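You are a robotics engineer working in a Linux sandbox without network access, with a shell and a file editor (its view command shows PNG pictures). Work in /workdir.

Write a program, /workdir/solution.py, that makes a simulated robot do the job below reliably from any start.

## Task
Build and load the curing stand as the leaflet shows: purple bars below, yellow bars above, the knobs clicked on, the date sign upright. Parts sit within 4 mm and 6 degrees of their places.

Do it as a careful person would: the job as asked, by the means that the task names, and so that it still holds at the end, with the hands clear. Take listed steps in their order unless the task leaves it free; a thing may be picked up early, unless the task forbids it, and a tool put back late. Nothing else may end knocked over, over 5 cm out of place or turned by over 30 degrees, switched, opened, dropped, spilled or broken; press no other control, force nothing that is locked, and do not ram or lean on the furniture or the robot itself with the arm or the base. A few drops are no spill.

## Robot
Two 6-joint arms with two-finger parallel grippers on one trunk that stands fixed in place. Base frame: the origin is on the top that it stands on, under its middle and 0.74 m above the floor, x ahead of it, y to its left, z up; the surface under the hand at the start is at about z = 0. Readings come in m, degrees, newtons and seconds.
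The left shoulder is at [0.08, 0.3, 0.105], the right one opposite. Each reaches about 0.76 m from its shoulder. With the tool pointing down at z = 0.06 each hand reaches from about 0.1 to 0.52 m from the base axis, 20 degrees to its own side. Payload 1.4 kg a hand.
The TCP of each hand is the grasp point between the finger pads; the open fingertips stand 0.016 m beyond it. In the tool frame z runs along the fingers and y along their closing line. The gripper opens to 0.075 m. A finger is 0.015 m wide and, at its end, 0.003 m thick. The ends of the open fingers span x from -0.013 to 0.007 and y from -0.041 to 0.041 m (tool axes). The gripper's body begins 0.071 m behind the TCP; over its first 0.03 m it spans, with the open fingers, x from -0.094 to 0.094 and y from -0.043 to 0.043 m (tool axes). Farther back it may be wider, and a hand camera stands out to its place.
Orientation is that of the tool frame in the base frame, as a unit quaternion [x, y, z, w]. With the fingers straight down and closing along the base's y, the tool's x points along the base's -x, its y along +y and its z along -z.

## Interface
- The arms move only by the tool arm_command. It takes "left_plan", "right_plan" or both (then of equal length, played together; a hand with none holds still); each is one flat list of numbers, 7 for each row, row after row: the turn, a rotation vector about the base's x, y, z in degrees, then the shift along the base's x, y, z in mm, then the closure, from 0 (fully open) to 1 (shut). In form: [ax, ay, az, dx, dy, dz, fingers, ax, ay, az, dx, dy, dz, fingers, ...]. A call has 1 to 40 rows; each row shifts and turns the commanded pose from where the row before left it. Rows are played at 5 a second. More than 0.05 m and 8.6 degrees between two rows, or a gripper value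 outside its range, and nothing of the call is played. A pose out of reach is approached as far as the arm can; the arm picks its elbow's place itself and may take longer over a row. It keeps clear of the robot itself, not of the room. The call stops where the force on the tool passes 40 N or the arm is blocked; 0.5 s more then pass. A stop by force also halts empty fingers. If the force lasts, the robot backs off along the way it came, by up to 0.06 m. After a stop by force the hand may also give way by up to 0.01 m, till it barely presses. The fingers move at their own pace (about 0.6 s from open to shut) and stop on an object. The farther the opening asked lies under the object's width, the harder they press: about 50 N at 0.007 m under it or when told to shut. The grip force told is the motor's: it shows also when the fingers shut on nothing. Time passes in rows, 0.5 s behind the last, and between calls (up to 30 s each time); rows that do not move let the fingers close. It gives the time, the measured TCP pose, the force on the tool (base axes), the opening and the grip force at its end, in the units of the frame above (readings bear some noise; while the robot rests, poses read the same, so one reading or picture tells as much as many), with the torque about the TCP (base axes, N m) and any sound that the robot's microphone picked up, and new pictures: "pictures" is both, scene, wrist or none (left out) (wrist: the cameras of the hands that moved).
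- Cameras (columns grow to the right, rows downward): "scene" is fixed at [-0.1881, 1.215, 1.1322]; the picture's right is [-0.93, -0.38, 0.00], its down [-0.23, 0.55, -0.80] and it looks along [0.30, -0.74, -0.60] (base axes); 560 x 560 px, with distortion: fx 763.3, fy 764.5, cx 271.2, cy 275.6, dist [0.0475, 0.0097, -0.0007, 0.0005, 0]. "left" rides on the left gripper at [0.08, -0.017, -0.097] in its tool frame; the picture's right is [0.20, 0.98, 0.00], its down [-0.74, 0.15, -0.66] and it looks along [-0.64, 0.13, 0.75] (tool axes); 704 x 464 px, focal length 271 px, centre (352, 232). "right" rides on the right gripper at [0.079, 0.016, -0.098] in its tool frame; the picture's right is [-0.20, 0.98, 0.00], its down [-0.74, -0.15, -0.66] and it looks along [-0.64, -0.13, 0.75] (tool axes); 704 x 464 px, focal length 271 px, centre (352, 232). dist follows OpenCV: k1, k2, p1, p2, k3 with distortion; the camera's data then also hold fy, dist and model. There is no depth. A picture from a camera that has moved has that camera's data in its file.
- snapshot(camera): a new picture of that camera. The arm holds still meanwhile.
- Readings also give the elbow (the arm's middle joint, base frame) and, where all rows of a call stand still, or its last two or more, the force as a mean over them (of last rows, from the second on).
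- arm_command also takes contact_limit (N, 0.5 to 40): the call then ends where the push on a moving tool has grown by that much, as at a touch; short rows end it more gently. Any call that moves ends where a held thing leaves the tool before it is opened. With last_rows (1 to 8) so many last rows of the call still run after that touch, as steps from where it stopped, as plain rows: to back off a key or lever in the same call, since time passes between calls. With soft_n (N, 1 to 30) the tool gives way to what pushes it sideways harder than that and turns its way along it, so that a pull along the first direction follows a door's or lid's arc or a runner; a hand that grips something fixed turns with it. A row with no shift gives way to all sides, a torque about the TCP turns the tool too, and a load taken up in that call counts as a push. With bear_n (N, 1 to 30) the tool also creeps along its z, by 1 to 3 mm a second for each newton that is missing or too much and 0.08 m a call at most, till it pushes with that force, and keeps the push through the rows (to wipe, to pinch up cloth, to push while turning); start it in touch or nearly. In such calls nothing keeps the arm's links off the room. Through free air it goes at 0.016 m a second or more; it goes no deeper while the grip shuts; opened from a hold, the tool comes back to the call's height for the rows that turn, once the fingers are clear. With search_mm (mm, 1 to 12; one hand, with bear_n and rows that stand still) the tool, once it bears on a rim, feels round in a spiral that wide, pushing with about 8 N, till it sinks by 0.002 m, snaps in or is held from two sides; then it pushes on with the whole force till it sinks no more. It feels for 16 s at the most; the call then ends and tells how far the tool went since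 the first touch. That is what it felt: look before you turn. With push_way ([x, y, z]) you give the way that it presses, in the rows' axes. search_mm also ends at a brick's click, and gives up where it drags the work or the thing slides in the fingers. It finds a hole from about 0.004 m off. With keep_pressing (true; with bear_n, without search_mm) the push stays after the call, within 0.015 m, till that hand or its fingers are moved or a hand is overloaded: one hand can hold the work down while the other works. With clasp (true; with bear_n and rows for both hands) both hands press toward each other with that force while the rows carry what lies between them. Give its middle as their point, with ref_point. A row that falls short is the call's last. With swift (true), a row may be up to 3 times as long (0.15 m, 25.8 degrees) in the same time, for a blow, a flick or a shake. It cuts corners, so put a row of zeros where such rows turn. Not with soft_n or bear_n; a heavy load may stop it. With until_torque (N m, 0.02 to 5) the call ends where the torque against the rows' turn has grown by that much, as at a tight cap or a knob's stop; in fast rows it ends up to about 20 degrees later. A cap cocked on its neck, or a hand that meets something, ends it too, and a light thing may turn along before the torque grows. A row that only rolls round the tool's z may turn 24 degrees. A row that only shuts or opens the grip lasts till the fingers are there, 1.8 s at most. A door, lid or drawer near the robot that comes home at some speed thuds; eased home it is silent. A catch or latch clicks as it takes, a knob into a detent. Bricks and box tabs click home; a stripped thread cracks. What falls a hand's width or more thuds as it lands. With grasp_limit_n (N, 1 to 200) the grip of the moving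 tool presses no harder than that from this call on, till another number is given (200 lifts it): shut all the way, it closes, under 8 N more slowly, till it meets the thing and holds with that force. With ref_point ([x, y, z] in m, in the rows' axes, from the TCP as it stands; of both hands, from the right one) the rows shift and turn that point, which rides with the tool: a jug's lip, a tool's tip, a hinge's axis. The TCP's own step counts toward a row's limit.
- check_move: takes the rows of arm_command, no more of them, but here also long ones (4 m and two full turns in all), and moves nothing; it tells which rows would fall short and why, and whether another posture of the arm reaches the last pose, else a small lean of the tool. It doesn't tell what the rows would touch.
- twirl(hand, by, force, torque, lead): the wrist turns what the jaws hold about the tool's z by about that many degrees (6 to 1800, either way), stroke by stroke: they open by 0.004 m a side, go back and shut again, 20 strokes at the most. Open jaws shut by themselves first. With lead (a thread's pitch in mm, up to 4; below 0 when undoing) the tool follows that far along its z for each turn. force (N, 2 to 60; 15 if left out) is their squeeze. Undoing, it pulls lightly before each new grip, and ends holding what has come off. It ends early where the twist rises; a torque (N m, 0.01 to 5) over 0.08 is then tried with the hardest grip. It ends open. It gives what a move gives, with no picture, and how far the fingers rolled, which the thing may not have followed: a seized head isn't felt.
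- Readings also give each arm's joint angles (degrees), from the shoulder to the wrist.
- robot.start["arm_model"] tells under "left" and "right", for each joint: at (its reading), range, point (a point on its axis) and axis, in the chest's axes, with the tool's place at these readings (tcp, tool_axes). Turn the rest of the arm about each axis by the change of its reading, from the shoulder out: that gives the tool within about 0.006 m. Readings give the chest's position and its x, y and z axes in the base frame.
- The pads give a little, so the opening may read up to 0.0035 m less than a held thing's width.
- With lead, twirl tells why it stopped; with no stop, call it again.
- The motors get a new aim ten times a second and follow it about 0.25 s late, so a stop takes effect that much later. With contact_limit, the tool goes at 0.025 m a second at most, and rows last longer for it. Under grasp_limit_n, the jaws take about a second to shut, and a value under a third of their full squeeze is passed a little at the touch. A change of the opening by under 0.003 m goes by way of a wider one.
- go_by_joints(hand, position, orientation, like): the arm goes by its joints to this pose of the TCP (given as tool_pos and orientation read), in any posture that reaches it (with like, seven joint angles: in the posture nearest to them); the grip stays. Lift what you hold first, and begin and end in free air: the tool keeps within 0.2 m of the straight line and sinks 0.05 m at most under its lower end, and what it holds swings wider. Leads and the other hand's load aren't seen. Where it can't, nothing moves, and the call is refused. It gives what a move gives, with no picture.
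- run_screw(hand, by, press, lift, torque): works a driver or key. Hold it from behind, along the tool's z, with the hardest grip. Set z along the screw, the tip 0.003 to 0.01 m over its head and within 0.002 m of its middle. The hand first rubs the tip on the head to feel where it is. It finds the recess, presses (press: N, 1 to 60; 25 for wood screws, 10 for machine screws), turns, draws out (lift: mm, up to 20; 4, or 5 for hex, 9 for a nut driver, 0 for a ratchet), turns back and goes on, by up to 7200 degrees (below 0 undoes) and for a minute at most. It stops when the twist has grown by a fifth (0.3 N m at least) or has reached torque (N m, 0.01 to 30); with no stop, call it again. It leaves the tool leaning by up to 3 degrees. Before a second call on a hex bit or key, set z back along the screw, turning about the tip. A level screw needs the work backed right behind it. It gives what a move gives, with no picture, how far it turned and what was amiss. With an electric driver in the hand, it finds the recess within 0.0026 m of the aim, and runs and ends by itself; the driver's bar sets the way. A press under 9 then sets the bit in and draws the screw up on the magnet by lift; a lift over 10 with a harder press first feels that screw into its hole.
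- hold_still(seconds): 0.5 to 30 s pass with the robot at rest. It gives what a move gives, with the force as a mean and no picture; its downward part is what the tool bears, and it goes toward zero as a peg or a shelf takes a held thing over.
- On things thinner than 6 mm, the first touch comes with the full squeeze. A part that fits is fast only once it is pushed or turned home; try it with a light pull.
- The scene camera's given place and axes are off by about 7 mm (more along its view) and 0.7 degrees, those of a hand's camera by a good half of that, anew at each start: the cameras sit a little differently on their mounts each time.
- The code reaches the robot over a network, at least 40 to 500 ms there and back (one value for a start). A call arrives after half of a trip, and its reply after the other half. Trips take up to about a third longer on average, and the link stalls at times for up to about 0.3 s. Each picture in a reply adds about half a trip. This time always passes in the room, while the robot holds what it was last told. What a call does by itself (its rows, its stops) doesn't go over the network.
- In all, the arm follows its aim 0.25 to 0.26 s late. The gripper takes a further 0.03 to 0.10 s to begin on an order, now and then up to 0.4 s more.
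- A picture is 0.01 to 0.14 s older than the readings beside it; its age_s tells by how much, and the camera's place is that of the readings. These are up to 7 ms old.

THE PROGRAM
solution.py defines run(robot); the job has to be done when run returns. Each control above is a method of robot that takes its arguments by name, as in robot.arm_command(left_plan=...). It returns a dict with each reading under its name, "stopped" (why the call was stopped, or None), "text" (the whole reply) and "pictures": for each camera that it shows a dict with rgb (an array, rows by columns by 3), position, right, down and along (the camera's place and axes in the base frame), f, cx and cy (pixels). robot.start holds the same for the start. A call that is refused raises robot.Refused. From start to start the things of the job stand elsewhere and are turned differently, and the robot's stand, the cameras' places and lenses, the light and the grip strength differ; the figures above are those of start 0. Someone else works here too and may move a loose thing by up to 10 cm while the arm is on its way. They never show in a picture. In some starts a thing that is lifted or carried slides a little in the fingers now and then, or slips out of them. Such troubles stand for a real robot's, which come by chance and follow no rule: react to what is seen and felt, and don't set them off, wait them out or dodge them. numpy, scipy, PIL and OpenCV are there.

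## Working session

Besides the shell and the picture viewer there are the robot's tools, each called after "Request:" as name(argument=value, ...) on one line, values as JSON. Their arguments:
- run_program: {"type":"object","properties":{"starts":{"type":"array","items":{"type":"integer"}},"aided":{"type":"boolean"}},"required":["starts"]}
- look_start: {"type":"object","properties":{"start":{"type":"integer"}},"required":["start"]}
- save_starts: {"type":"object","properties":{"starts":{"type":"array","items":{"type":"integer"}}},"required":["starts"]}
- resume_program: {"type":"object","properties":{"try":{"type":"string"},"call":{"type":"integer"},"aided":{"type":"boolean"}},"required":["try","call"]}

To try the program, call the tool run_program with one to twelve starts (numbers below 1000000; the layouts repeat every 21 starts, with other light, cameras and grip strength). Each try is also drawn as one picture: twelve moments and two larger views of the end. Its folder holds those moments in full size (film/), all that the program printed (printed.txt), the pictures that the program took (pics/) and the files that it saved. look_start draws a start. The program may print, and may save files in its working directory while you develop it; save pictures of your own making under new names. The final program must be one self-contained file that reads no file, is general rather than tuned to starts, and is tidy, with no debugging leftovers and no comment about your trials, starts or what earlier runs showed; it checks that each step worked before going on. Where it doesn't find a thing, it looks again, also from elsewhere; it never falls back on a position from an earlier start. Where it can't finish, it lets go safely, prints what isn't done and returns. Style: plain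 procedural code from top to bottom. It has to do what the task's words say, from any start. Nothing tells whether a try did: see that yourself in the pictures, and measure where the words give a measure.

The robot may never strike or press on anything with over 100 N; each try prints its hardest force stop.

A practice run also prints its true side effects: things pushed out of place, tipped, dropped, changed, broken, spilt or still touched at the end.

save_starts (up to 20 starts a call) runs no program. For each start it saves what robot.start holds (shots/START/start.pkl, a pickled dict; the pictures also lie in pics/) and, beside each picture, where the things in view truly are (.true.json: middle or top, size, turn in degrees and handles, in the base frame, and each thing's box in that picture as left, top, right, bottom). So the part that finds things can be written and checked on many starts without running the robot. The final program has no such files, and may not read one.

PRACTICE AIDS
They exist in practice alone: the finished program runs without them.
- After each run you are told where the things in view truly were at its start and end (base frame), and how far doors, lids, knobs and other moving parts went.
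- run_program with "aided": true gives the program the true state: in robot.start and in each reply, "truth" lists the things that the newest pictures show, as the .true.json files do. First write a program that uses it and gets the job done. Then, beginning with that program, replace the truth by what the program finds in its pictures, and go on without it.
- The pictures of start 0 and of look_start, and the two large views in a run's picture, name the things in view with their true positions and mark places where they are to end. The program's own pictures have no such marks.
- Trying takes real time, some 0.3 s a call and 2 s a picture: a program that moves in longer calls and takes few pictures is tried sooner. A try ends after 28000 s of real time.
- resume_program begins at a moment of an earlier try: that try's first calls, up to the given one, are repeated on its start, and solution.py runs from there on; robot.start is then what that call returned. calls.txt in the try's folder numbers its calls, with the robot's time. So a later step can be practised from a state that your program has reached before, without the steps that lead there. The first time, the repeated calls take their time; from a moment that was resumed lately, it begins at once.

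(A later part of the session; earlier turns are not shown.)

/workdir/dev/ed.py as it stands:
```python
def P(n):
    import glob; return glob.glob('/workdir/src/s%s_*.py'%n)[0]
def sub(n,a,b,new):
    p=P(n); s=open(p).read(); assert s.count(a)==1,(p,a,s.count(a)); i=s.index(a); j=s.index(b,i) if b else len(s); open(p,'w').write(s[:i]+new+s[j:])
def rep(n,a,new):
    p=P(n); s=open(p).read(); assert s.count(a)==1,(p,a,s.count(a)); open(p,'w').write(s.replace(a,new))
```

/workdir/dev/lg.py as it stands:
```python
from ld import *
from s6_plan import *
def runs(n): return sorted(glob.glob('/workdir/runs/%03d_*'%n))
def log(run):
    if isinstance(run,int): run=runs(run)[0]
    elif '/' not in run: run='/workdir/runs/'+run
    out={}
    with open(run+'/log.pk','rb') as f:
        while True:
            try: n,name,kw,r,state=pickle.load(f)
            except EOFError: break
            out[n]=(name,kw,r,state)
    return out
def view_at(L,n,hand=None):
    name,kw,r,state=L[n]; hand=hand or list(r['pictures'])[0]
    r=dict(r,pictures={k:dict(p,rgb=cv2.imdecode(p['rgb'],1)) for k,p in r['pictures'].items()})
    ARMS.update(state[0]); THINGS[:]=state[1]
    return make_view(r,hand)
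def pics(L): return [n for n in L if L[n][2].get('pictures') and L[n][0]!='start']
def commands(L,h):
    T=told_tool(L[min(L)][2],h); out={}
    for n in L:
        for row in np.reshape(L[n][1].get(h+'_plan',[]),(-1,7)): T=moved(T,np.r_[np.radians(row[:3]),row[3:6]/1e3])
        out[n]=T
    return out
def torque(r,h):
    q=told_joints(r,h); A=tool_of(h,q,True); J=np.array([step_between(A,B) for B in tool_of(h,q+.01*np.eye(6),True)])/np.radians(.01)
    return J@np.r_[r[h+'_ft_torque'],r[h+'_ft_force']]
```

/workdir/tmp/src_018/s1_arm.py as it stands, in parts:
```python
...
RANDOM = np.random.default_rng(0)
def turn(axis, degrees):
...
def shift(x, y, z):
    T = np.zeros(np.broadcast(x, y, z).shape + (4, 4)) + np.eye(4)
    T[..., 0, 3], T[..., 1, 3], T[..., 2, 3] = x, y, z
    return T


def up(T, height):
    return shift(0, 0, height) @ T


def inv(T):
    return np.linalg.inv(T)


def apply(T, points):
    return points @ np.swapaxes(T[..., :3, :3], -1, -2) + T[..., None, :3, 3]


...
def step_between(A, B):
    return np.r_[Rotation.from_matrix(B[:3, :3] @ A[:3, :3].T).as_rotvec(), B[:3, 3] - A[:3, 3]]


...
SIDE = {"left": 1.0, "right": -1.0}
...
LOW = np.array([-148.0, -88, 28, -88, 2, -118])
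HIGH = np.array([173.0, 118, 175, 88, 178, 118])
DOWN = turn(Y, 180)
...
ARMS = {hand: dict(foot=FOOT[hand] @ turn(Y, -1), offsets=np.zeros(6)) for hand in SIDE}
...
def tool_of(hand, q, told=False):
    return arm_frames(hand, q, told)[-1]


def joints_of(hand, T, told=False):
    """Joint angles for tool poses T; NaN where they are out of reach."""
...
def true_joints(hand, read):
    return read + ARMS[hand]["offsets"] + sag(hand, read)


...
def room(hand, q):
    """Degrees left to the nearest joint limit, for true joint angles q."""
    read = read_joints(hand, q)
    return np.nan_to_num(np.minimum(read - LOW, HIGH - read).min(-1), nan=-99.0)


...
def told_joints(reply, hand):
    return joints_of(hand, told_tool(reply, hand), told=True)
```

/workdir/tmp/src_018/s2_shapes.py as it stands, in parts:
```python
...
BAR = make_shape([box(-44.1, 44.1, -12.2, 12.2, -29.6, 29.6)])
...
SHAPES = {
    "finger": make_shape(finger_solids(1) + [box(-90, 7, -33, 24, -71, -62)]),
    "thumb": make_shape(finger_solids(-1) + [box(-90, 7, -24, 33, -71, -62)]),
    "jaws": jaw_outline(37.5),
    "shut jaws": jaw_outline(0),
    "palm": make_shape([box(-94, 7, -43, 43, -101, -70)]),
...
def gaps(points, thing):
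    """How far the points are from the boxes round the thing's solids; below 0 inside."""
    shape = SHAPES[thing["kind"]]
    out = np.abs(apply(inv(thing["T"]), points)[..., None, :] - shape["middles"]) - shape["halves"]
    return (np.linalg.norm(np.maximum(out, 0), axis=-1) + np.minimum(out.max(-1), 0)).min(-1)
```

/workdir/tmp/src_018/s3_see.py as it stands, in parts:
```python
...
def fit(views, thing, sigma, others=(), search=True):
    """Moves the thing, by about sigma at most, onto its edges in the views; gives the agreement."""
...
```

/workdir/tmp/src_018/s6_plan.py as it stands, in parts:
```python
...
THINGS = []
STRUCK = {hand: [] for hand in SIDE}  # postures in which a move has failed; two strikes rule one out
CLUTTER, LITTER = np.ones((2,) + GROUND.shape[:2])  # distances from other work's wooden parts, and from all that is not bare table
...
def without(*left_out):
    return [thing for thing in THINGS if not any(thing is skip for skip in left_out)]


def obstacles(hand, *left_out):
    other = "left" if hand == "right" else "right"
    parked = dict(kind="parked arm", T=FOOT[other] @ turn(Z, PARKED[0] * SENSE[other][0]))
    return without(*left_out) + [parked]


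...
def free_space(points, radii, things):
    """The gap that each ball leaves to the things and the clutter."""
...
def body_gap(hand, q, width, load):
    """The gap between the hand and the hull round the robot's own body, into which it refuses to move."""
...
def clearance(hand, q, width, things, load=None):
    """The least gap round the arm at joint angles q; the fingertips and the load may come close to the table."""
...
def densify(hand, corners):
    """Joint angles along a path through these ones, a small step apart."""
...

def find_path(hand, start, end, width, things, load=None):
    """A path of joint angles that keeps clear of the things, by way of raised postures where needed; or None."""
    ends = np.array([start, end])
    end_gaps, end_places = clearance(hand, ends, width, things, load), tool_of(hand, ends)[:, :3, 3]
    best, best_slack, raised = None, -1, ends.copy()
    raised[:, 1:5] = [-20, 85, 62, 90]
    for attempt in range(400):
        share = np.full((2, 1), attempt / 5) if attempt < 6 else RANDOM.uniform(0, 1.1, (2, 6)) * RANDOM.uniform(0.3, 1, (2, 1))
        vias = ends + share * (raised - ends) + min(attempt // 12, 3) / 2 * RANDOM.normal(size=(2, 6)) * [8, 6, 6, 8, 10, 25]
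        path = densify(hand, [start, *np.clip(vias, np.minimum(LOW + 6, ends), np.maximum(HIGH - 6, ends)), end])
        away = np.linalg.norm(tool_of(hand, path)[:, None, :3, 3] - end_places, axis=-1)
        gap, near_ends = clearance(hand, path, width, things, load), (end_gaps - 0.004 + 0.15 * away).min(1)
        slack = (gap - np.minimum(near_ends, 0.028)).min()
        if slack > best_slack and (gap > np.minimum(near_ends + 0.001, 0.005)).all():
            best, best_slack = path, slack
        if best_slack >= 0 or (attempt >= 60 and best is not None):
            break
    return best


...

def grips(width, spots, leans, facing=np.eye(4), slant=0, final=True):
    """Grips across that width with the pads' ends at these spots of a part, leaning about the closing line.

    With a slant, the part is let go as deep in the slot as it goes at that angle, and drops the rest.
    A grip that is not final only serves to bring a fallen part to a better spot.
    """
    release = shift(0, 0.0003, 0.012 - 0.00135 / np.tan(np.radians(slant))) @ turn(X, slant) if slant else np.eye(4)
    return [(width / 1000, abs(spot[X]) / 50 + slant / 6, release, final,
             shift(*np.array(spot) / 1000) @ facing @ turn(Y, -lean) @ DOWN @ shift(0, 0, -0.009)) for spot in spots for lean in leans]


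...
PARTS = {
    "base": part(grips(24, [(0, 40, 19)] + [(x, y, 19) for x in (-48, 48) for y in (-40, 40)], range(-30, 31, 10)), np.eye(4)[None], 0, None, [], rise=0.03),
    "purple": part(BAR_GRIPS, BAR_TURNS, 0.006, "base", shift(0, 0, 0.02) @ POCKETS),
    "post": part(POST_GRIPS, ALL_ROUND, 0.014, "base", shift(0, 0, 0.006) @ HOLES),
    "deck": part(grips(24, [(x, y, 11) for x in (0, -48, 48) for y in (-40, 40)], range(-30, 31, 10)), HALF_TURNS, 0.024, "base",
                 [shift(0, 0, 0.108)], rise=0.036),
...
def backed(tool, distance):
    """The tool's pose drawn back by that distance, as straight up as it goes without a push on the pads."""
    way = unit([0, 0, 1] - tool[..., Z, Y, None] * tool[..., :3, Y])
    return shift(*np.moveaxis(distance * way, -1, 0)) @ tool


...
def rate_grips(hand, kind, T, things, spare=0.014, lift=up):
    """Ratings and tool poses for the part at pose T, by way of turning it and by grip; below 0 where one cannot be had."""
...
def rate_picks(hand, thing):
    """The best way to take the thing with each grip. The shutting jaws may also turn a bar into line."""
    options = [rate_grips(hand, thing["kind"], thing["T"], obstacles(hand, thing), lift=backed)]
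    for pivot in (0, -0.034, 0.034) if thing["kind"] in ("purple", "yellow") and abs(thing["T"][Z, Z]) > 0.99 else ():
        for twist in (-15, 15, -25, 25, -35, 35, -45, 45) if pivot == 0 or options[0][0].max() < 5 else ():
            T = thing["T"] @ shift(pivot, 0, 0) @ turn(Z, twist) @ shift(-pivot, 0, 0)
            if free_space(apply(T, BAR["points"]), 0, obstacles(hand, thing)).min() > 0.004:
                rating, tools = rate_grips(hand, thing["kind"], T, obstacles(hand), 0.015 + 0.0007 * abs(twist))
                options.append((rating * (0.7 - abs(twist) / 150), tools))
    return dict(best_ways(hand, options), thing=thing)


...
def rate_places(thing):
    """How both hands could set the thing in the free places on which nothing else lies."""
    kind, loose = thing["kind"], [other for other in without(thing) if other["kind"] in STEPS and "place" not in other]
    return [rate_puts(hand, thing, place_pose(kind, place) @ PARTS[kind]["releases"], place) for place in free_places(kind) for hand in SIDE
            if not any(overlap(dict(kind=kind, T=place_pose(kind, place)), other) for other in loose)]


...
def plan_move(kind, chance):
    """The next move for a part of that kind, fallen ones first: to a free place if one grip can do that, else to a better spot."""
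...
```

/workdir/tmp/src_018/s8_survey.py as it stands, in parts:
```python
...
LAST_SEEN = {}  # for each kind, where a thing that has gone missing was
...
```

```bash
cd /workdir/dev; export OMP_NUM_THREADS=1 OPENBLAS_NUM_THREADS=1; cat t_b.py | head -20; cat > tmp_a.py <<'E'
from lg import *
import s6_plan as S, time
from s8_survey import *
def load_cp(run,n):
    a,t,c,cal,lit,st,ls=pickle.load(open('/workdir/runs/%s/cp%03d.pk'%(run,n),'rb'))
    ARMS.update(a); THINGS[:]=t; CLUTTER[:]=c; LITTER[:]=lit; STRUCK.update(st); LAST_SEEN.clear(); LAST_SEEN.update(ls)
if __name__=='__main__':
    load_cp('018_start82',470)
    m=plan_move('sign',0); h=m['hand']; print(m['grip'])
    load=dict(kind='sign',grip=inv(PARTS['sign']['grips'][m['grip']]))
    ends=joints_of(h,np.array([backed(m['take'],.03),up(m['put'],.03)])); print(ends)
    ob=obstacles(h,m['thing'])
    for z in (0,.01,.02,.03,.05,.07,.09,.12,.15):
        q=joints_of(h,up(m['put'],z)); print(z,q.round(),'%.1f body %.1f'%(clearance(h,q,.003,ob,load)*1e3,body_gap(h,q,.003,load)*1e3))
    for i in range(4):
        t=time.time(); p=find_path(h,*ends,.003,ob,load); print(None if p is None else (len(p),clearance(h,p,.003,ob,load).min()),time.time()-t)
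E
python tmp_a.py
```

```text
from lg import *
from s9_work import *
import time
np.set_printoptions(precision=1,suppress=True,linewidth=220)
def load_cp(run,n):
    a,t,c,cal,lit,st,ls=pickle.load(open('/workdir/runs/%s/cp%03d.pk'%(run,n),'rb'))
    ARMS.update(a); THINGS[:]=t; CLUTTER[:]=c; LITTER[:]=lit; LAST_SEEN.clear(); LAST_SEEN.update(ls)
    for h in SIDE: STRUCK[h]=[]
if __name__=='__main__':
  for run,n,kind in (('016_start43',447,'yellow'),('016_start53',int(sys.argv[1]),'sign')):
    load_cp(run,n); th=[t for t in THINGS if t['kind']==kind and 'place' not in t][0]; print(run,th['T'][:3,3]*1e3,'base',the('base')['T'][:3,3]*1e3,the('base')['T'][:3,1])
    t0=time.time()
    for p in [rate_picks(h,th) for h in SIDE]+rate_places(th):
        k=np.argsort(-p['ratings'])[:6]; k=k[p['ratings'][k]>0]
        print(p['hand'],p.get('place','pick'),(p['ratings']>0).sum(),[(int(i),round(float(p['ratings'][i]),1),joints_of(p['hand'],p['tools'][i]).round().tolist(),round(1e3*float(body_gap(p['hand'],joints_of(p['hand'],p['tools'][i]),PARTS[kind]['widths'][i]+.014,None)))) for i in k[:4]])
    print(time.time()-t0)
5
[[-45.73  40.26  59.2   72.46  95.17  27.94]
 [ 17.17 -34.76 136.9   65.05  83.48 -72.64]]
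0 [ 17. -35. 144.  58.  84. -73.] 0.4 body 44.4
0.01 [ 17. -35. 141.  61.  83. -73.] 2.9 body 48.1
0.02 [ 17. -35. 139.  63.  83. -73.] 8.3 body 52.4
0.03 [ 17. -35. 137.  65.  83. -73.] 8.3 body 57.4
0.05 [ 17. -34. 132.  69.  83. -73.] 12.1 body 68.9
0.07 [ 17. -34. 127.  74.  83. -73.] 22.8 body 79.9
0.09 [ 17. -33. 122.  78.  83. -73.] 20.2 body 90.3
0.12 [ 17. -31. 114.  84.  83. -73.] 20.9 body 104.0
0.15 [ 17. -28. 106.  89.  83. -73.] 27.3 body 114.7
(77, np.float64(0.0057305591982898165)) 1.0561137199401855
(73, np.float64(0.008289848730925631)) 2.6678194999694824
None 7.241571664810181
(67, np.float64(0.0076098995632318785)) 3.0267484188079834
```

```bash
cd /workdir/dev; export OMP_NUM_THREADS=1 OPENBLAS_NUM_THREADS=1; python - <<'E'
from ed import *
sub(6,'def find_path(','        gap, near_ends','''def find_path(hand, start, end, width, things, load=None):
    """A path of joint angles that keeps clear of the things, straight up and by way of raised postures where needed; or None."""
    ends = np.array([start, end])
    end_gaps, end_tools = clearance(hand, ends, width, things, load), tool_of(hand, ends)
    best, best_slack = None, -1
    for attempt in range(400):
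        lifted = joints_of(hand, up(end_tools, np.maximum(RANDOM.uniform(-0.08, 0.16, 2), 0)))
        lifted = np.where((room(hand, lifted)[:, None] > 2) & (attempt >= 6), lifted, ends)
        raised = np.c_[lifted[:, 0], np.tile([-20, 85, 62, 90], (2, 1)), lifted[:, 5]]
        share = np.full((2, 1), attempt / 5) if attempt < 6 else RANDOM.uniform(0, 1.1, (2, 6)) * RANDOM.uniform(0.3, 1, (2, 1))
        vias = lifted + share * (raised - lifted) + min(attempt // 12, 3) / 2 * RANDOM.normal(size=(2, 6)) * [8, 6, 6, 8, 10, 25]
        vias = np.clip(vias, np.minimum(LOW + 6, lifted), np.maximum(HIGH - 6, lifted))
        path = densify(hand, [start, lifted[0], *vias, lifted[1], end])
        away = np.linalg.norm(tool_of(hand, path)[:, None, :3, 3] - end_tools[:, :3, 3], axis=-1)
''')
# a bar is only turned into line by jaws that stand round it
rep(6,'''                options.append((rating * (0.7 - abs(twist) / 150), tools))
''','''                between = gaps(apply(tools, np.array([PADS]))[..., 0, :], thing) < 0.004
                options.append((np.where(between, rating * (0.7 - abs(twist) / 150), -1), tools))
''')
rep(6,'''@ DOWN @ shift(0, 0, -0.009)) for''','''@ DOWN @ shift(*-PADS)) for''')
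rep(6,'''def grips(width,''','''PADS = np.array([0, 0, 0.009])  # where the pads end, in the tool's frame


def grips(width,''')
E
python tmp_a.py | tail -n 4; cat > tmp_b.py <<'E'
from tmp_a import *
load_cp('018_start64',546)
th=[t for t in THINGS if t['kind']=='yellow' and 'place' not in t][0]
for p in [rate_picks(h,th) for h in SIDE]+rate_places(th):
    k=np.argsort(-p['ratings'])[:8]; k=k[p['ratings'][k]>0]
    print(p['hand'],p.get('place','pick'),(p['ratings']>0).sum(),[(int(i),round(float(p['ratings'][i]),1)) for i in k])
for c in (0,0,1,2): m=plan_move('yellow',c); print(m['hand'],m['grip'],m['rating'],m['place'],(inv(th['T'])@m['take']@[0,0,.009,1])[:3]*1e3,(inv(th['T'])@m['take'])[:3,1])
E
python tmp_b.py
```

```text
(75, np.float64(0.007463699473744364)) 2.58522367477417
(94, np.float64(0.007653078520884555)) 1.0427484512329102
(63, np.float64(0.007451629627685748)) 1.0536046028137207
(83, np.float64(0.0074958811543020115)) 1.211895227432251
left pick 2 [(63, 1.9), (64, 1.7)]
right pick 1 [(68, 1.9)]
left 0 21 [(63, 6.2), (5, 6.1), (21, 5.8), (6, 5.8), (12, 5.8), (62, 5.7), (13, 5.7), (74, 5.6)]
right 0 19 [(5, 7.0), (19, 6.6), (12, 6.4), (73, 6.4), (63, 6.3), (62, 6.3), (21, 5.9), (13, 5.9)]
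left 63 8.093442792360786 0 [34. -0.  8.] [-0.71 -0.71  0.  ]
left 63 8.093442792360786 0 [34. -0.  8.] [-0.71 -0.71  0.  ]
left 63 8.55230336134237 0 [34. -0.  8.] [-0.71 -0.71  0.  ]
left 63 8.778036204363756 0 [34. -0.  8.] [-0.71 -0.71  0.  ]
```

```bash
cd /workdir/dev; export OMP_NUM_THREADS=1 OPENBLAS_NUM_THREADS=1; cat > tmp_b.py <<'E'
from tmp_a import *
L=log('018_start64')
for n,m in ((553,556),(665,668),(721,725),(781,785),(836,840)):
    v=view_at(L,n); h=v['hand']; th=[t for t in THINGS if t['kind']=='yellow' and 'place' not in t][0]
    T=inv(th['T'])@tool_of(h,true_joints(h,told_joints(L[m][2],h)))
    print(n,h,(T@[0,0,.009,1])[:3]*1e3,'y',T[:3,1],'z',T[:3,2])
E
python tmp_b.py
```

```text
553 left [ 12.64 -46.98   8.55] y [-0.7  -0.71 -0.  ] z [-0.46  0.45 -0.77]
665 left [ 13.65 -45.85   7.07] y [-0.7  -0.71  0.  ] z [-0.46  0.45 -0.77]
721 left [38.11 -1.95  4.49] y [-0.7  -0.72  0.  ] z [-0.44  0.43 -0.79]
781 left [ 12.01 -49.45   6.72] y [-0.69 -0.72  0.  ] z [-0.55  0.53 -0.64]
836 right [-35.05  -1.53   7.4 ] y [-0. -1.  0.] z [ 0.64 -0.01 -0.76]
```

```bash
cd /workdir/dev; export OMP_NUM_THREADS=1 OPENBLAS_NUM_THREADS=1; cat > tmp_b.py <<'E'
from tmp_a import *
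for run,n in (('018_start64',546),('016_start43',447)):
  load_cp(run,n); STRUCK['left']=[]; STRUCK['right']=[]
  thing=[t for t in THINGS if t['kind']=='yellow' and 'place' not in t][0]
  print(thing['T'][:3,3],thing['T'][:3,0], [(t['kind'],t['T'][:2,3]) for t in THINGS if t['kind']=='pedestal'])
  for hand in SIDE:
    for pivot in (0,-.034,.034):
        for twist in (0,-15,15,-25,25,-35,35,-45,45):
            T = thing["T"] @ shift(pivot, 0, 0) @ turn(Z, twist) @ shift(-pivot, 0, 0)
            fs=free_space(apply(T, BAR["points"]), 0, obstacles(hand, thing)).min()
            rating, tools = rate_grips(hand, 'yellow', T, obstacles(hand), 0.015 + 0.0007 * abs(twist),lift=backed)
            P=apply(inv(thing['T'])@tools,np.array([PADS]))[...,0,:]
            ok=(rating>0)&(np.abs(P[...,1])<.016)
            if ok.any(): print(hand,pivot,twist,'free %.0f'%(fs*1e3),[(int(j),round(float(rating[i,j]),1),(P[i,j,:2]*1e3).round().tolist()) for i,j in zip(*np.nonzero(ok))][:5])
E
python tmp_b.py
```

```text
[ 0.11 -0.19  0.03] [-0.6  0.8 -0. ] [('pedestal', array([0.07, 0.3 ])), ('pedestal', array([ 0.05, -0.3 ]))]
left 0.034 -35 free 19 [(63, 3.9, [34.0, -0.0])]
left 0.034 -45 free 18 [(63, 4.7, [34.0, -0.0]), (64, 4.3, [34.0, -0.0])]
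right 0.034 -35 free 19 [(68, 4.2, [34.0, -0.0])]
[ 0.18 -0.36  0.03] [-0.62  0.79  0.  ] [('pedestal', array([0.07, 0.3 ])), ('pedestal', array([ 0.05, -0.3 ]))]
right 0 0 free 40 [(2, 5.5, [0.0, -0.0]), (3, 6.2, [-0.0, -0.0]), (9, 5.0, [22.0, -0.0]), (10, 5.8, [22.0, -0.0]), (16, 5.1, [-22.0, -0.0])]
right 0 -15 free 40 [(3, 5.9, [-0.0, -0.0]), (4, 6.2, [0.0, -0.0]), (9, 4.6, [21.0, -6.0]), (10, 5.2, [21.0, -6.0]), (19, 4.8, [-21.0, 6.0])]
right 0 -25 free 40 [(4, 6.1, [0.0, 0.0])]
right -0.034 0 free 40 [(2, 5.5, [0.0, -0.0]), (3, 6.2, [-0.0, -0.0]), (9, 5.0, [22.0, -0.0]), (10, 5.8, [22.0, -0.0]), (16, 5.1, [-22.0, -0.0])]
right -0.034 -15 free 40 [(16, 5.2, [-22.0, -3.0]), (17, 5.7, [-22.0, -3.0]), (18, 5.2, [-22.0, -3.0]), (68, 5.2, [-34.0, -0.0]), (69, 5.9, [-34.0, -0.0])]
right -0.034 15 free 38 [(16, 5.1, [-22.0, 3.0]), (68, 5.1, [-34.0, -0.0]), (69, 5.9, [-34.0, -0.0]), (70, 5.8, [-34.0, -0.0])]
right -0.034 -25 free 40 [(15, 4.7, [-23.0, -5.0]), (16, 5.7, [-23.0, -5.0]), (17, 6.1, [-23.0, -5.0]), (67, 5.5, [-34.0, -0.0]), (68, 6.1, [-34.0, -0.0])]
right -0.034 25 free 38 [(16, 5.5, [-23.0, 5.0]), (68, 5.2, [-34.0, -0.0]), (69, 6.0, [-34.0, -0.0])]
right -0.034 -35 free 40 [(67, 5.4, [-34.0, -0.0]), (68, 6.1, [-34.0, -0.0]), (69, 6.6, [-34.0, -0.0]), (70, 6.8, [-34.0, -0.0]), (71, 6.2, [-34.0, -0.0])]
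right -0.034 35 free 38 [(68, 5.7, [-34.0, -0.0]), (69, 6.5, [-34.0, -0.0])]
right -0.034 -45 free 40 [(67, 5.2, [-34.0, -0.0]), (68, 5.8, [-34.0, -0.0]), (69, 6.2, [-34.0, -0.0]), (70, 6.4, [-34.0, -0.0]), (71, 5.8, [-34.0, -0.0])]
right -0.034 45 free 40 [(68, 5.3, [-34.0, -0.0]), (69, 6.1, [-34.0, -0.0]), (70, 6.4, [-34.0, -0.0])]
right 0.034 0 free 40 [(2, 5.5, [0.0, -0.0]), (3, 6.2, [-0.0, -0.0]), (9, 5.0, [22.0, -0.0]), (10, 5.8, [22.0, -0.0]), (16, 5.1, [-22.0, -0.0])]
```

View /workdir/runs/018_start64/film.png

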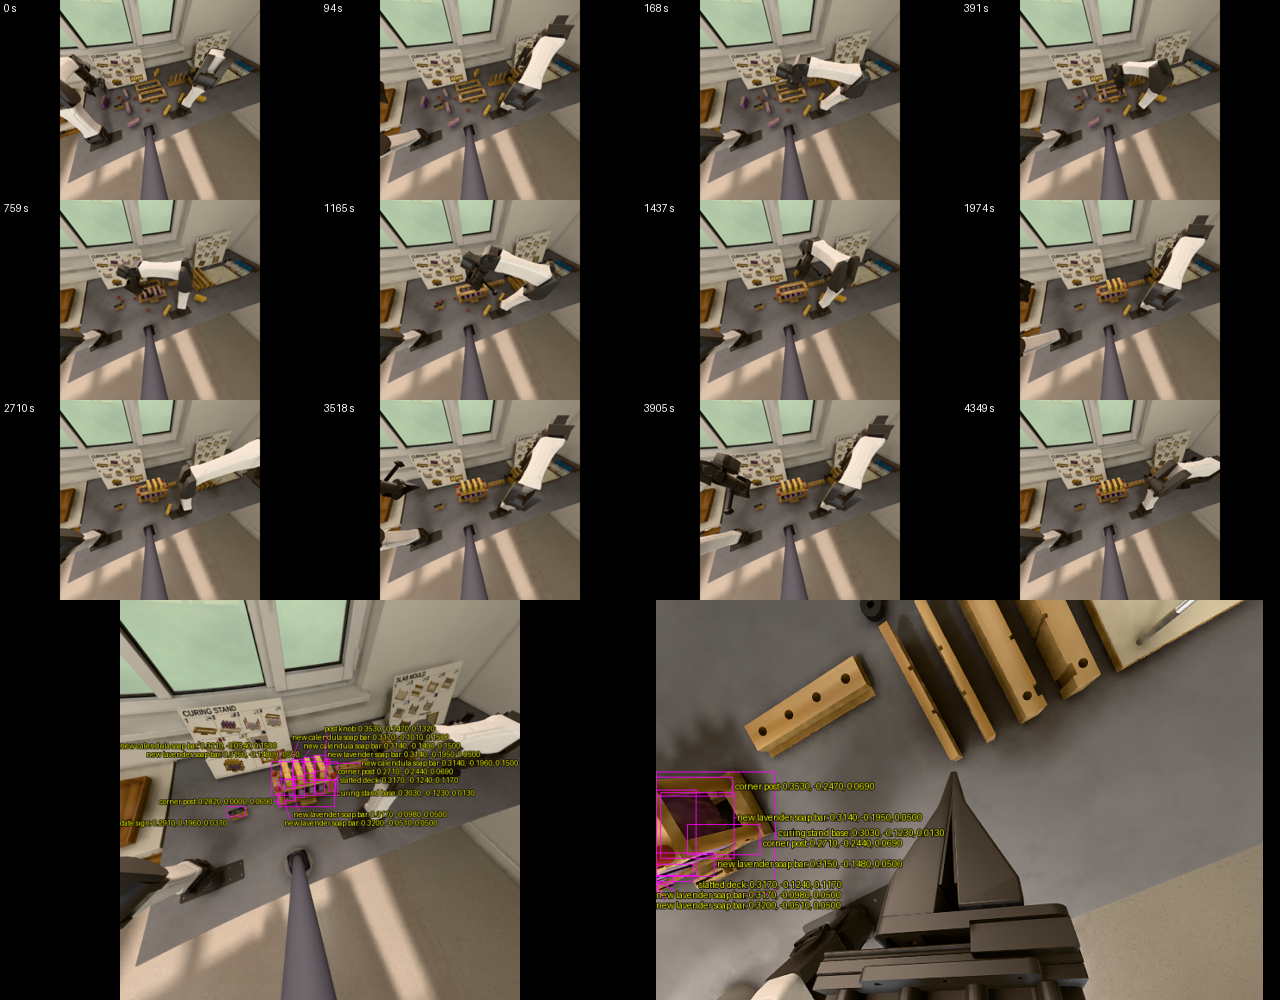

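```bash
cd /workdir/dev; export OMP_NUM_THREADS=1 OPENBLAS_NUM_THREADS=1; cat > t_load.py <<'E'
from lg import *
import s9_work as W
from s9_work import *
out=[]
for run in (runs(16)+runs(18))[int(sys.argv[1])::2]:
    L=log(run); first=None
    for n in pics(L):
        h=list(L[n][2]['pictures'])[0]; ld=L[n][3][0][h].get('load')
        if not ld or ld['kind']=='knob' or 'place' in ld: continue
        view=view_at(L,n); thing=[t for t in THINGS if 'taken' in t and np.array_equal(t['taken'],ld['taken'])][0]
        if not -0.0045<view['width']-thing['width']<0.002: continue
        back = inv(view["tool"]); others = [dict(other, T=back @ other["T"]) for other in without(thing)]
        in_hand, down = dict(view, tool=np.eye(4), C=back @ view["C"]), -back[:3, Z] * [1, 0, 1]
        sigma = np.r_[np.radians([0.4, 2.5, 0.4]), 0.0012, 0.0005, 0.0012]
        mid=np.r_[np.vstack(SHAPES[thing['kind']]['solids']).max(0)/2+np.vstack(SHAPES[thing['kind']]['solids']).min(0)/2,1]
        tr=L[n][2].get('truth') or []
        if not tr: continue
        c=(view['tool']@thing['taken']@mid)[:3]; t=min(tr,key=lambda t:np.linalg.norm(t['centre']-c))
        if np.linalg.norm(t['centre']-c)>.04: continue
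        rows=[]
        for drop in np.arange(5)*.005:
            for s in (1,3):
                x=dict(thing,T=shift(*(drop*down))@thing['taken']); fit([in_hand],x,s*sigma,others)
                rows.append(np.r_[drop,s,x['match'],x['shown'],(x['T']@mid-thing['taken']@mid)[:3],np.degrees(step_between(thing['taken'],x['T'])[1])])
        out.append((run[-11:],n,thing['kind'],(back@np.r_[t['centre'],1]-thing['taken']@mid)[:3],down,np.array(rows),thing['home'][0][:3,3] if 'home' in thing else np.zeros(3)))
pickle.dump(out,open('../tmp/load%s.pk'%sys.argv[1],'wb'))
E
(timeout 570 python t_load.py 0 > ../tmp/j0.txt 2>&1) & (timeout 570 python t_load.py 1 > ../tmp/j1.txt 2>&1); wait; cat ../tmp/j0.txt ../tmp/j1.txt; ls -la ../tmp/load*.pk
```

```text
-rw-r--r-- 1 agent agent 294032 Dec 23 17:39 ../tmp/load0.pk
-rw-r--r-- 1 agent agent 251598 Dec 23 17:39 ../tmp/load1.pk
```

```bash
cd /workdir; ls; wc -l src/*; ls dev tmp | head -150
```

```text
dev
pics
runs
shots
solution.py
src
start0
tmp
  161 src/s1_arm.py
  112 src/s2_shapes.py
  230 src/s3_see.py
  121 src/s4_cal.py
  149 src/s5_find.py
  331 src/s6_plan.py
  165 src/s7_move.py
  176 src/s8_survey.py
  320 src/s9_work.py
 1765 total
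dev:
armfit.py
build.py
c.py
col.py
data.py
e.py
e1.py
ed.py
fing.py
fric.py
geo.py
hook.py
joint.py
k.py
kh.py
kh2.py
kin.py
kn.py
kn2.py
kt.py
kv.py
la.py
ld.py
lg.py
lint.py
m_self.py
m_self2.py
m_sign.py
mont.py
pf.py
pj.py
plan_survey.py
ref.py
resume.txt
rough.py
sc.py
sc2.py
sc3.py
sc4.py
sc5.py
sc6.py
sc7.py
scenes.py
sfm.py
sl.py
summ.py
sv.py
t1.py
t_a.py
t_b.py
t_b2.py
t_b3.py
t_b4.py
t_c.py
t_cal.py
t_cal2.py
t_cal3.py
t_cal4.py
t_d.py
t_e.py
t_f.py
t_g.py
t_h.py
t_i.py
t_j.py
t_k.py
t_l.py
t_load.py
t_m.py
t_mount.py
t_n.py
t_o.py
t_ov.py
t_pairs.py
t_s.py
t_small.py
tmp_a.py
tmp_b.py
top.py
u1.py
u2.py
u3.py
u4.py
u5.py
u6.py
u7.py
u8.py
v1.py
v10.py
v2.py
v3.py
v4.py
v5.py
v6.py
v7.py
v8.py
v9.py
w1.py
x1.py
x2.py
x3.py
x4.py
x5.py

tmp:
PV.pkl
a.txt
a0.txt
a1.txt
b.txt
geo.pkl
j0.txt
j1.txt
j2.txt
load0.pk
load1.pk
m.png
m0.png
m1.png
m2.png
m3.png
mem.txt
mounts.pkl
mounts2.pkl
o49.txt
reach.pk
self2.pk
self_all.pk
slotviews.pk
src_015
src_016
src_018
src_v1
```

```bash
cd /workdir; cat src/s1*.py src/s2*.py
```

```text
"""Builds and loads the soap curing stand with two arms and their hand cameras.

The program calibrates both arms on a survey of the table, finds the parts by colour and by
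their edges, and then follows the leaflet: purple bars, posts, deck, knobs, yellow bars, sign.
Lengths are in m (the drawings of the parts in mm), angles in degrees, poses are 4 x 4 matrices.
"""
import cv2
import numpy as np
from scipy import ndimage
from scipy.spatial import ConvexHull
from scipy.spatial.transform import Rotation

# ---------------------------------------------------------------- poses

X, Y, Z = 0, 1, 2
RANDOM = np.random.default_rng(0)


def turn(axis, degrees):
    angle = np.radians(degrees)
    T = np.zeros(np.shape(angle) + (4, 4)) + np.eye(4)
    i, j = (axis + 1) % 3, (axis + 2) % 3
    T[..., i, i] = T[..., j, j] = np.cos(angle)
    T[..., j, i], T[..., i, j] = np.sin(angle), -np.sin(angle)
    return T


def shift(x, y, z):
    T = np.zeros(np.broadcast(x, y, z).shape + (4, 4)) + np.eye(4)
    T[..., 0, 3], T[..., 1, 3], T[..., 2, 3] = x, y, z
    return T


def up(T, height):
    return shift(0, 0, height) @ T


def inv(T):
    return np.linalg.inv(T)


def apply(T, points):
    return points @ np.swapaxes(T[..., :3, :3], -1, -2) + T[..., None, :3, 3]


def unit(v):
    return v / np.maximum(np.linalg.norm(v, axis=-1, keepdims=True), 1e-12)


def moved(T, step):
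    """T turned about its own origin by step[:3] (radians, base axes) and shifted by step[3:]."""
    out = shift(*(T[:3, 3] + step[3:]))
    out[:3, :3] = Rotation.from_rotvec(step[:3]).as_matrix() @ T[:3, :3]
    return out


def step_between(A, B):
    return np.r_[Rotation.from_matrix(B[:3, :3] @ A[:3, :3].T).as_rotvec(), B[:3, 3] - A[:3, 3]]


def carried_to(lever):
    """What a body's step does at a point that lies so far from its origin."""
    J = np.eye(6)
    J[3:, :3] = np.cross(np.eye(3), lever).T
    return J


def spread(tilt, yaw, across, height):
    """Standard deviations of a step, from degrees and mm."""
    return np.r_[np.radians([tilt, tilt, yaw]), np.array([across, across, height]) / 1000]


# ---------------------------------------------------------------- the arms

SIDE = {"left": 1.0, "right": -1.0}
SENSE = {"left": np.array([-1.0, 1, 1, 1, 1, 1]), "right": np.array([1.0, 1, 1, 1, -1, -1])}
ZERO = np.array([0.0, 0, 90, 90, 90, 0])
LOW = np.array([-148.0, -88, 28, -88, 2, -118])
HIGH = np.array([173.0, 118, 175, 88, 178, 118])
DOWN = turn(Y, 180)
FLANGE = shift(-0.044, 0, -0.1663) @ DOWN
GIVE = np.array([0, 0.045, 0.12, 0.35, 1.0, 0])  # degrees that a joint bends for each N m
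FOOT = {hand: shift(0.06, 0.3 * side, 0) for hand, side in SIDE.items()}
# The true foot and the joint offsets come from the calibration; mount, command and reading are added later.
ARMS = {hand: dict(foot=FOOT[hand] @ turn(Y, -1), offsets=np.zeros(6)) for hand in SIDE}


def arm_frames(hand, q, told=False):
    """Shoulder, elbow, forearm's end, wrist and tool for joint angles q: the true ones, or as the robot tells them."""
    a = (np.asarray(q, float) - ZERO) * SENSE[hand]
    shoulder = (FOOT[hand] if told else ARMS[hand]["foot"]) @ turn(Z, a[..., 0]) @ shift(0.02, 0, 0.105)
    elbow = shoulder @ turn(Y, a[..., 1]) @ shift(0, 0, 0.264)
    forearm = elbow @ turn(Y, a[..., 2]) @ shift(0.245, 0, 0.06)
    wrist = forearm @ turn(Y, a[..., 3]) @ shift(0, 0, -0.074)
    return shoulder, elbow, forearm, wrist, wrist @ turn(X, a[..., 4]) @ turn(Z, a[..., 5]) @ FLANGE


def tool_of(hand, q, told=False):
    return arm_frames(hand, q, told)[-1]


def joints_of(hand, T, told=False):
    """Joint angles for tool poses T; NaN where they are out of reach."""
    wrist = inv(FOOT[hand] if told else ARMS[hand]["foot"]) @ T @ inv(FLANGE)
    w = wrist[..., :3, 3] - [0, 0, 0.105]
    swing = np.arctan2(w[..., 1], w[..., 0])
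    M = turn(Z, -np.degrees(swing)) @ wrist
    pitch = np.arctan2(M[..., 0, 2], M[..., 2, 2])
    u = np.hypot(w[..., 0], w[..., 1]) - 0.02 + 0.074 * np.sin(pitch)
    v = w[..., 2] + 0.074 * np.cos(pitch)
    upper, lower = 0.264, np.hypot(0.245, 0.06)
    cosine = (u * u + v * v - upper**2 - lower**2) / (2 * upper * lower)
    bend = np.arccos(np.where(np.abs(cosine) <= 1, cosine, np.nan))
    lift = np.arctan2(u, v) - np.arctan2(lower * np.sin(bend), upper + lower * np.cos(bend))
    fold = bend - np.arctan2(0.245, 0.06)
    sway, roll = -np.arcsin(np.clip(M[..., 1, 2], -1, 1)), np.arctan2(M[..., 1, 0], M[..., 1, 1])
    return np.degrees(np.stack([swing, lift, fold, pitch - lift - fold, sway, roll], -1)) * SENSE[hand] + ZERO


def sag(hand, q):
    """How far the joints bend under the arm's own weight; the readings do not show it."""
    frames = arm_frames(hand, q)
    points = [F[..., :3, 3] for F in frames[:4]] + [(frames[4] @ [-0.03, 0, -0.11, 1])[..., :3]]
    masses = [0.7, 1.2, 0.95, 0.4, 0.9]
    torque = np.zeros(np.shape(q))
    for k in range(4):
        axis = frames[k][..., :3, X if k == 3 else Y]
        lever = sum(m * (p - points[k]) for m, p in zip(masses[k + 1:], points[k + 1:]))
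        torque[..., k + 1] = -9.81 * np.cross(axis, lever)[..., Z]
    return GIVE * torque * SENSE[hand]


def true_joints(hand, read):
    return read + ARMS[hand]["offsets"] + sag(hand, read)


def read_joints(hand, true):
    rough = true - ARMS[hand]["offsets"]
    return rough - sag(hand, rough)


def room(hand, q):
    """Degrees left to the nearest joint limit, for true joint angles q."""
    read = read_joints(hand, q)
    return np.nan_to_num(np.minimum(read - LOW, HIGH - read).min(-1), nan=-99.0)


def told_tool(reply, hand):
    T = shift(*reply[hand + "_tool_pos"])
    T[:3, :3] = Rotation.from_quat(reply[hand + "_orientation"]).as_matrix()
    return T


def told_camera(picture):
    C = shift(*picture["position"])
    C[:3, :3] = Rotation.from_matrix(np.c_[picture["right"], picture["down"], picture["along"]]).as_matrix()
    return C


def told_joints(reply, hand):
    return joints_of(hand, told_tool(reply, hand), told=True)
from s1_arm import *


# ---------------------------------------------------------------- shapes

def box(x0, x1, y0, y1, z0, z1):
    return np.array([[x, y, z] for x in (x0, x1) for y in (y0, y1) for z in (z0, z1)], float)


def lathe(*profile, sides=20):
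    """Corners of a round solid about z, from pairs of radius and height."""
    angles = np.arange(sides) * 2 * np.pi / sides
    return np.array([[r * np.cos(a), r * np.sin(a), z] for r, z in profile for a in angles])


def make_shape(solids, holes=(), gap=2.5):
    """Faces, bounding boxes and points along the edges of convex solids with round holes."""
    planes, edges = [], []
    for k, corners in enumerate(solids):
        hull = ConvexHull(corners)
        planes.append(np.unique(hull.equations.round(6), axis=0) * [1, 1, 1, 0.001])
        for f, triangle in enumerate(hull.simplices):
            for m, g in enumerate(hull.neighbors[f]):
                normals = hull.equations[[f, g], :3]
                if f < g and normals[0] @ normals[1] < 0.9995:
                    a, b = corners[np.delete(triangle, m)]
                    count = max(1, int(np.linalg.norm(b - a) / gap))
                    for t in (np.arange(count) + 0.5) / count:
                        edges.append(np.r_[(a + t * (b - a)) / 1000, unit(b - a), normals.ravel(), k])
    edges = np.array(edges)
    for k, faces in enumerate(planes):
        heights = edges[:, :3] @ faces[:, :3].T + faces[:, 3]
        parallel = np.maximum(edges[:, 6:9] @ faces[:, :3].T, edges[:, 9:12] @ faces[:, :3].T) > 0.999
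        flush = (heights.max(1) < 1e-5) & (parallel & (heights > -1e-5)).any(1)
        edges = edges[(edges[:, 12] == k) | ~(flush | (heights.max(1) < -1e-5))]
    for x, y, z, r in holes:
        rim = [np.r_[([x, y, z] + r * p) / 1000, -p[1], p[0], 0, 0, 0, 1, 0, 0, 1, -1] for p in lathe((1, 0))]
        edges = np.vstack([edges, rim])
    low, high = np.array([[c.min(0), c.max(0)] for c in solids]).transpose(1, 0, 2) / 1000
    return dict(solids=[c / 1000 for c in solids], planes=planes, middles=(low + high) / 2, halves=(high - low) / 2,
                points=edges[:, :3], tangents=edges[:, 3:6], normals=edges[:, 6:12].reshape(-1, 2, 3),
                sharp=((edges[:, 6:9] * edges[:, 9:12]).sum(1) < 0.8) | (edges[:, 12] < 0))


def finger_solids(side, apart=0.0):
    cuts = [box(back, 7, side * (apart + inner), side * (apart + outer), z, z)[::2] for z, back, inner, outer in
            ((13.2, -2.6, -1.0, 1.8), (6, -11.4, -0.8, 3.1), (-13, -28, 0, 6.5), (-50, -58, 1.6, 22), (-62, -62, 2, 23.5))]
    return [np.vstack(pair) for pair in zip(cuts, cuts[1:])]


def jaw_outline(apart):
    """Both fingers, with only the edges that stand out against the room."""
    shape = make_shape(finger_solids(1, apart) + finger_solids(-1, apart), gap=1.5)
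    points = shape["points"] * 1000
    use = (points[:, Z] > -45) & ((apart > 0) | ((points[:, X] > 6) & (np.abs(points[:, Y]) > 1.7)))
    return dict(shape, sharp=np.zeros(use.sum(), bool), **{key: shape[key][use] for key in ("points", "tangents", "normals")})


def frame_solids(feet, floor):
    """A slatted frame, long along x, with four pockets whose floor lies at that height."""
    solids, top = [], floor + 6
    for s in (1, -1):
        solids += [box(s * 108, s * 136, -55, 55, feet, floor), box(-108, 108, s * 28, s * 52, feet, floor),
                   box(-108, 108, s * 46.6, s * 52, floor, top)]
        for a, b in ((-100, -86.2), (-57.8, -38.2), (-9.8, 9.8), (38.2, 57.8), (86.2, 100)):
            solids.append(np.vstack([box(a, b, s * 28, s * 46.6, floor, top - 3), box(a + 3, b - 3, s * 28, s * 46.6, top, top)]))
    return solids


def slot_solids(y):
    """The walls of a slot for the sign, with its middle at y."""
    return [solid for s in (1, -1) for solid in
            (box(-34, 34, y + s * 2.75, y + s * 7.75, 8, 20), box(s * 31, s * 34, y - 2.75, y + 2.75, 8, 20))]


CORNERS = [(122, 41), (-122, 41), (122, -41), (-122, -41)]
BAR = make_shape([box(-44.1, 44.1, -12.2, 12.2, -29.6, 29.6)])
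POST = [lathe((10, 15.6), (10, 102)), lathe((4.9, 102), (4.9, 123), (3, 126)), lathe((3.9, 0), (5.9, 3), (5.9, 15.6))]
RACK = [box(-97, 97, -20, 20, 6, 22), box(-97, 97, -30, 30, 0, 6)]
RACK_HOLES = (-75, -25, 25, 75)
SHAPES = {
    "finger": make_shape(finger_solids(1) + [box(-90, 7, -33, 24, -71, -62)]),
    "thumb": make_shape(finger_solids(-1) + [box(-90, 7, -24, 33, -71, -62)]),
    "jaws": jaw_outline(37.5),
    "shut jaws": jaw_outline(0),
    "palm": make_shape([box(-94, 7, -43, 43, -101, -70)]),
    "base": make_shape(frame_solids(4.3, 20) + slot_solids(-74) + [box(-40, 40, -84, -52, 0.5, 8)],
                       [(x, y, 20, 6.2) for x, y in CORNERS]),
    "deck": make_shape(frame_solids(0.5, 12), [(x, y, 12, 5.7) for x, y in CORNERS]),
    "purple": BAR,
    "yellow": BAR,
    "post": make_shape(POST),
    "knob": make_shape([lathe((11.5, 0), (11.5, 14), (10.8, 17), (8.8, 19.6), (5.8, 21.5), (3, 22.4), (0.4, 22.7))]),
    "sign": make_shape([box(-30, 30, -2, 2, 0, 45)]),
    "holder": make_shape(slot_solids(0) + [box(-36, 36, -20, 20, 0, 8)]),
    "rack": make_shape(RACK),
    "full rack": make_shape(RACK + [solid + [x, 0, 6] for x in RACK_HOLES for solid in POST[:2]]),
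    "leaflet": make_shape([box(0, 8, -210, 210, 0, 300)], gap=6),
    "trunk": make_shape([lathe((47, 0), (47, 42)), lathe((33, 42), (33, 100)), box(-150, 15, -22, 22, 100, 500)], gap=20),
    "pedestal": make_shape([lathe((42, 0), (42, 150))], gap=20),
    "body": make_shape([box(22, 98, y - 110, y + 110, 0, 60) for y in (300, -300)]
                       + [box(-47, 47, -47, 47, 0, 53), box(-33, 33, -33, 33, 53, 100), box(-150, 15, -22, 22, 100, 500)], gap=50),
    "parked arm": make_shape([box(-150, 60, -50, 50, 130, 400), box(-120, 330, -60, 60, 220, 520)], gap=20),
}
MATERIAL = {"purple": "purple", "yellow": "yellow", "knob": "red", "sign": "dark", "leaflet": "paper", "litter": "not table"}


def gaps(points, thing):
    """How far the points are from the boxes round the thing's solids; below 0 inside."""
    shape = SHAPES[thing["kind"]]
    out = np.abs(apply(inv(thing["T"]), points)[..., None, :] - shape["middles"]) - shape["halves"]
    return (np.linalg.norm(np.maximum(out, 0), axis=-1) + np.minimum(out.max(-1), 0)).min(-1)
```

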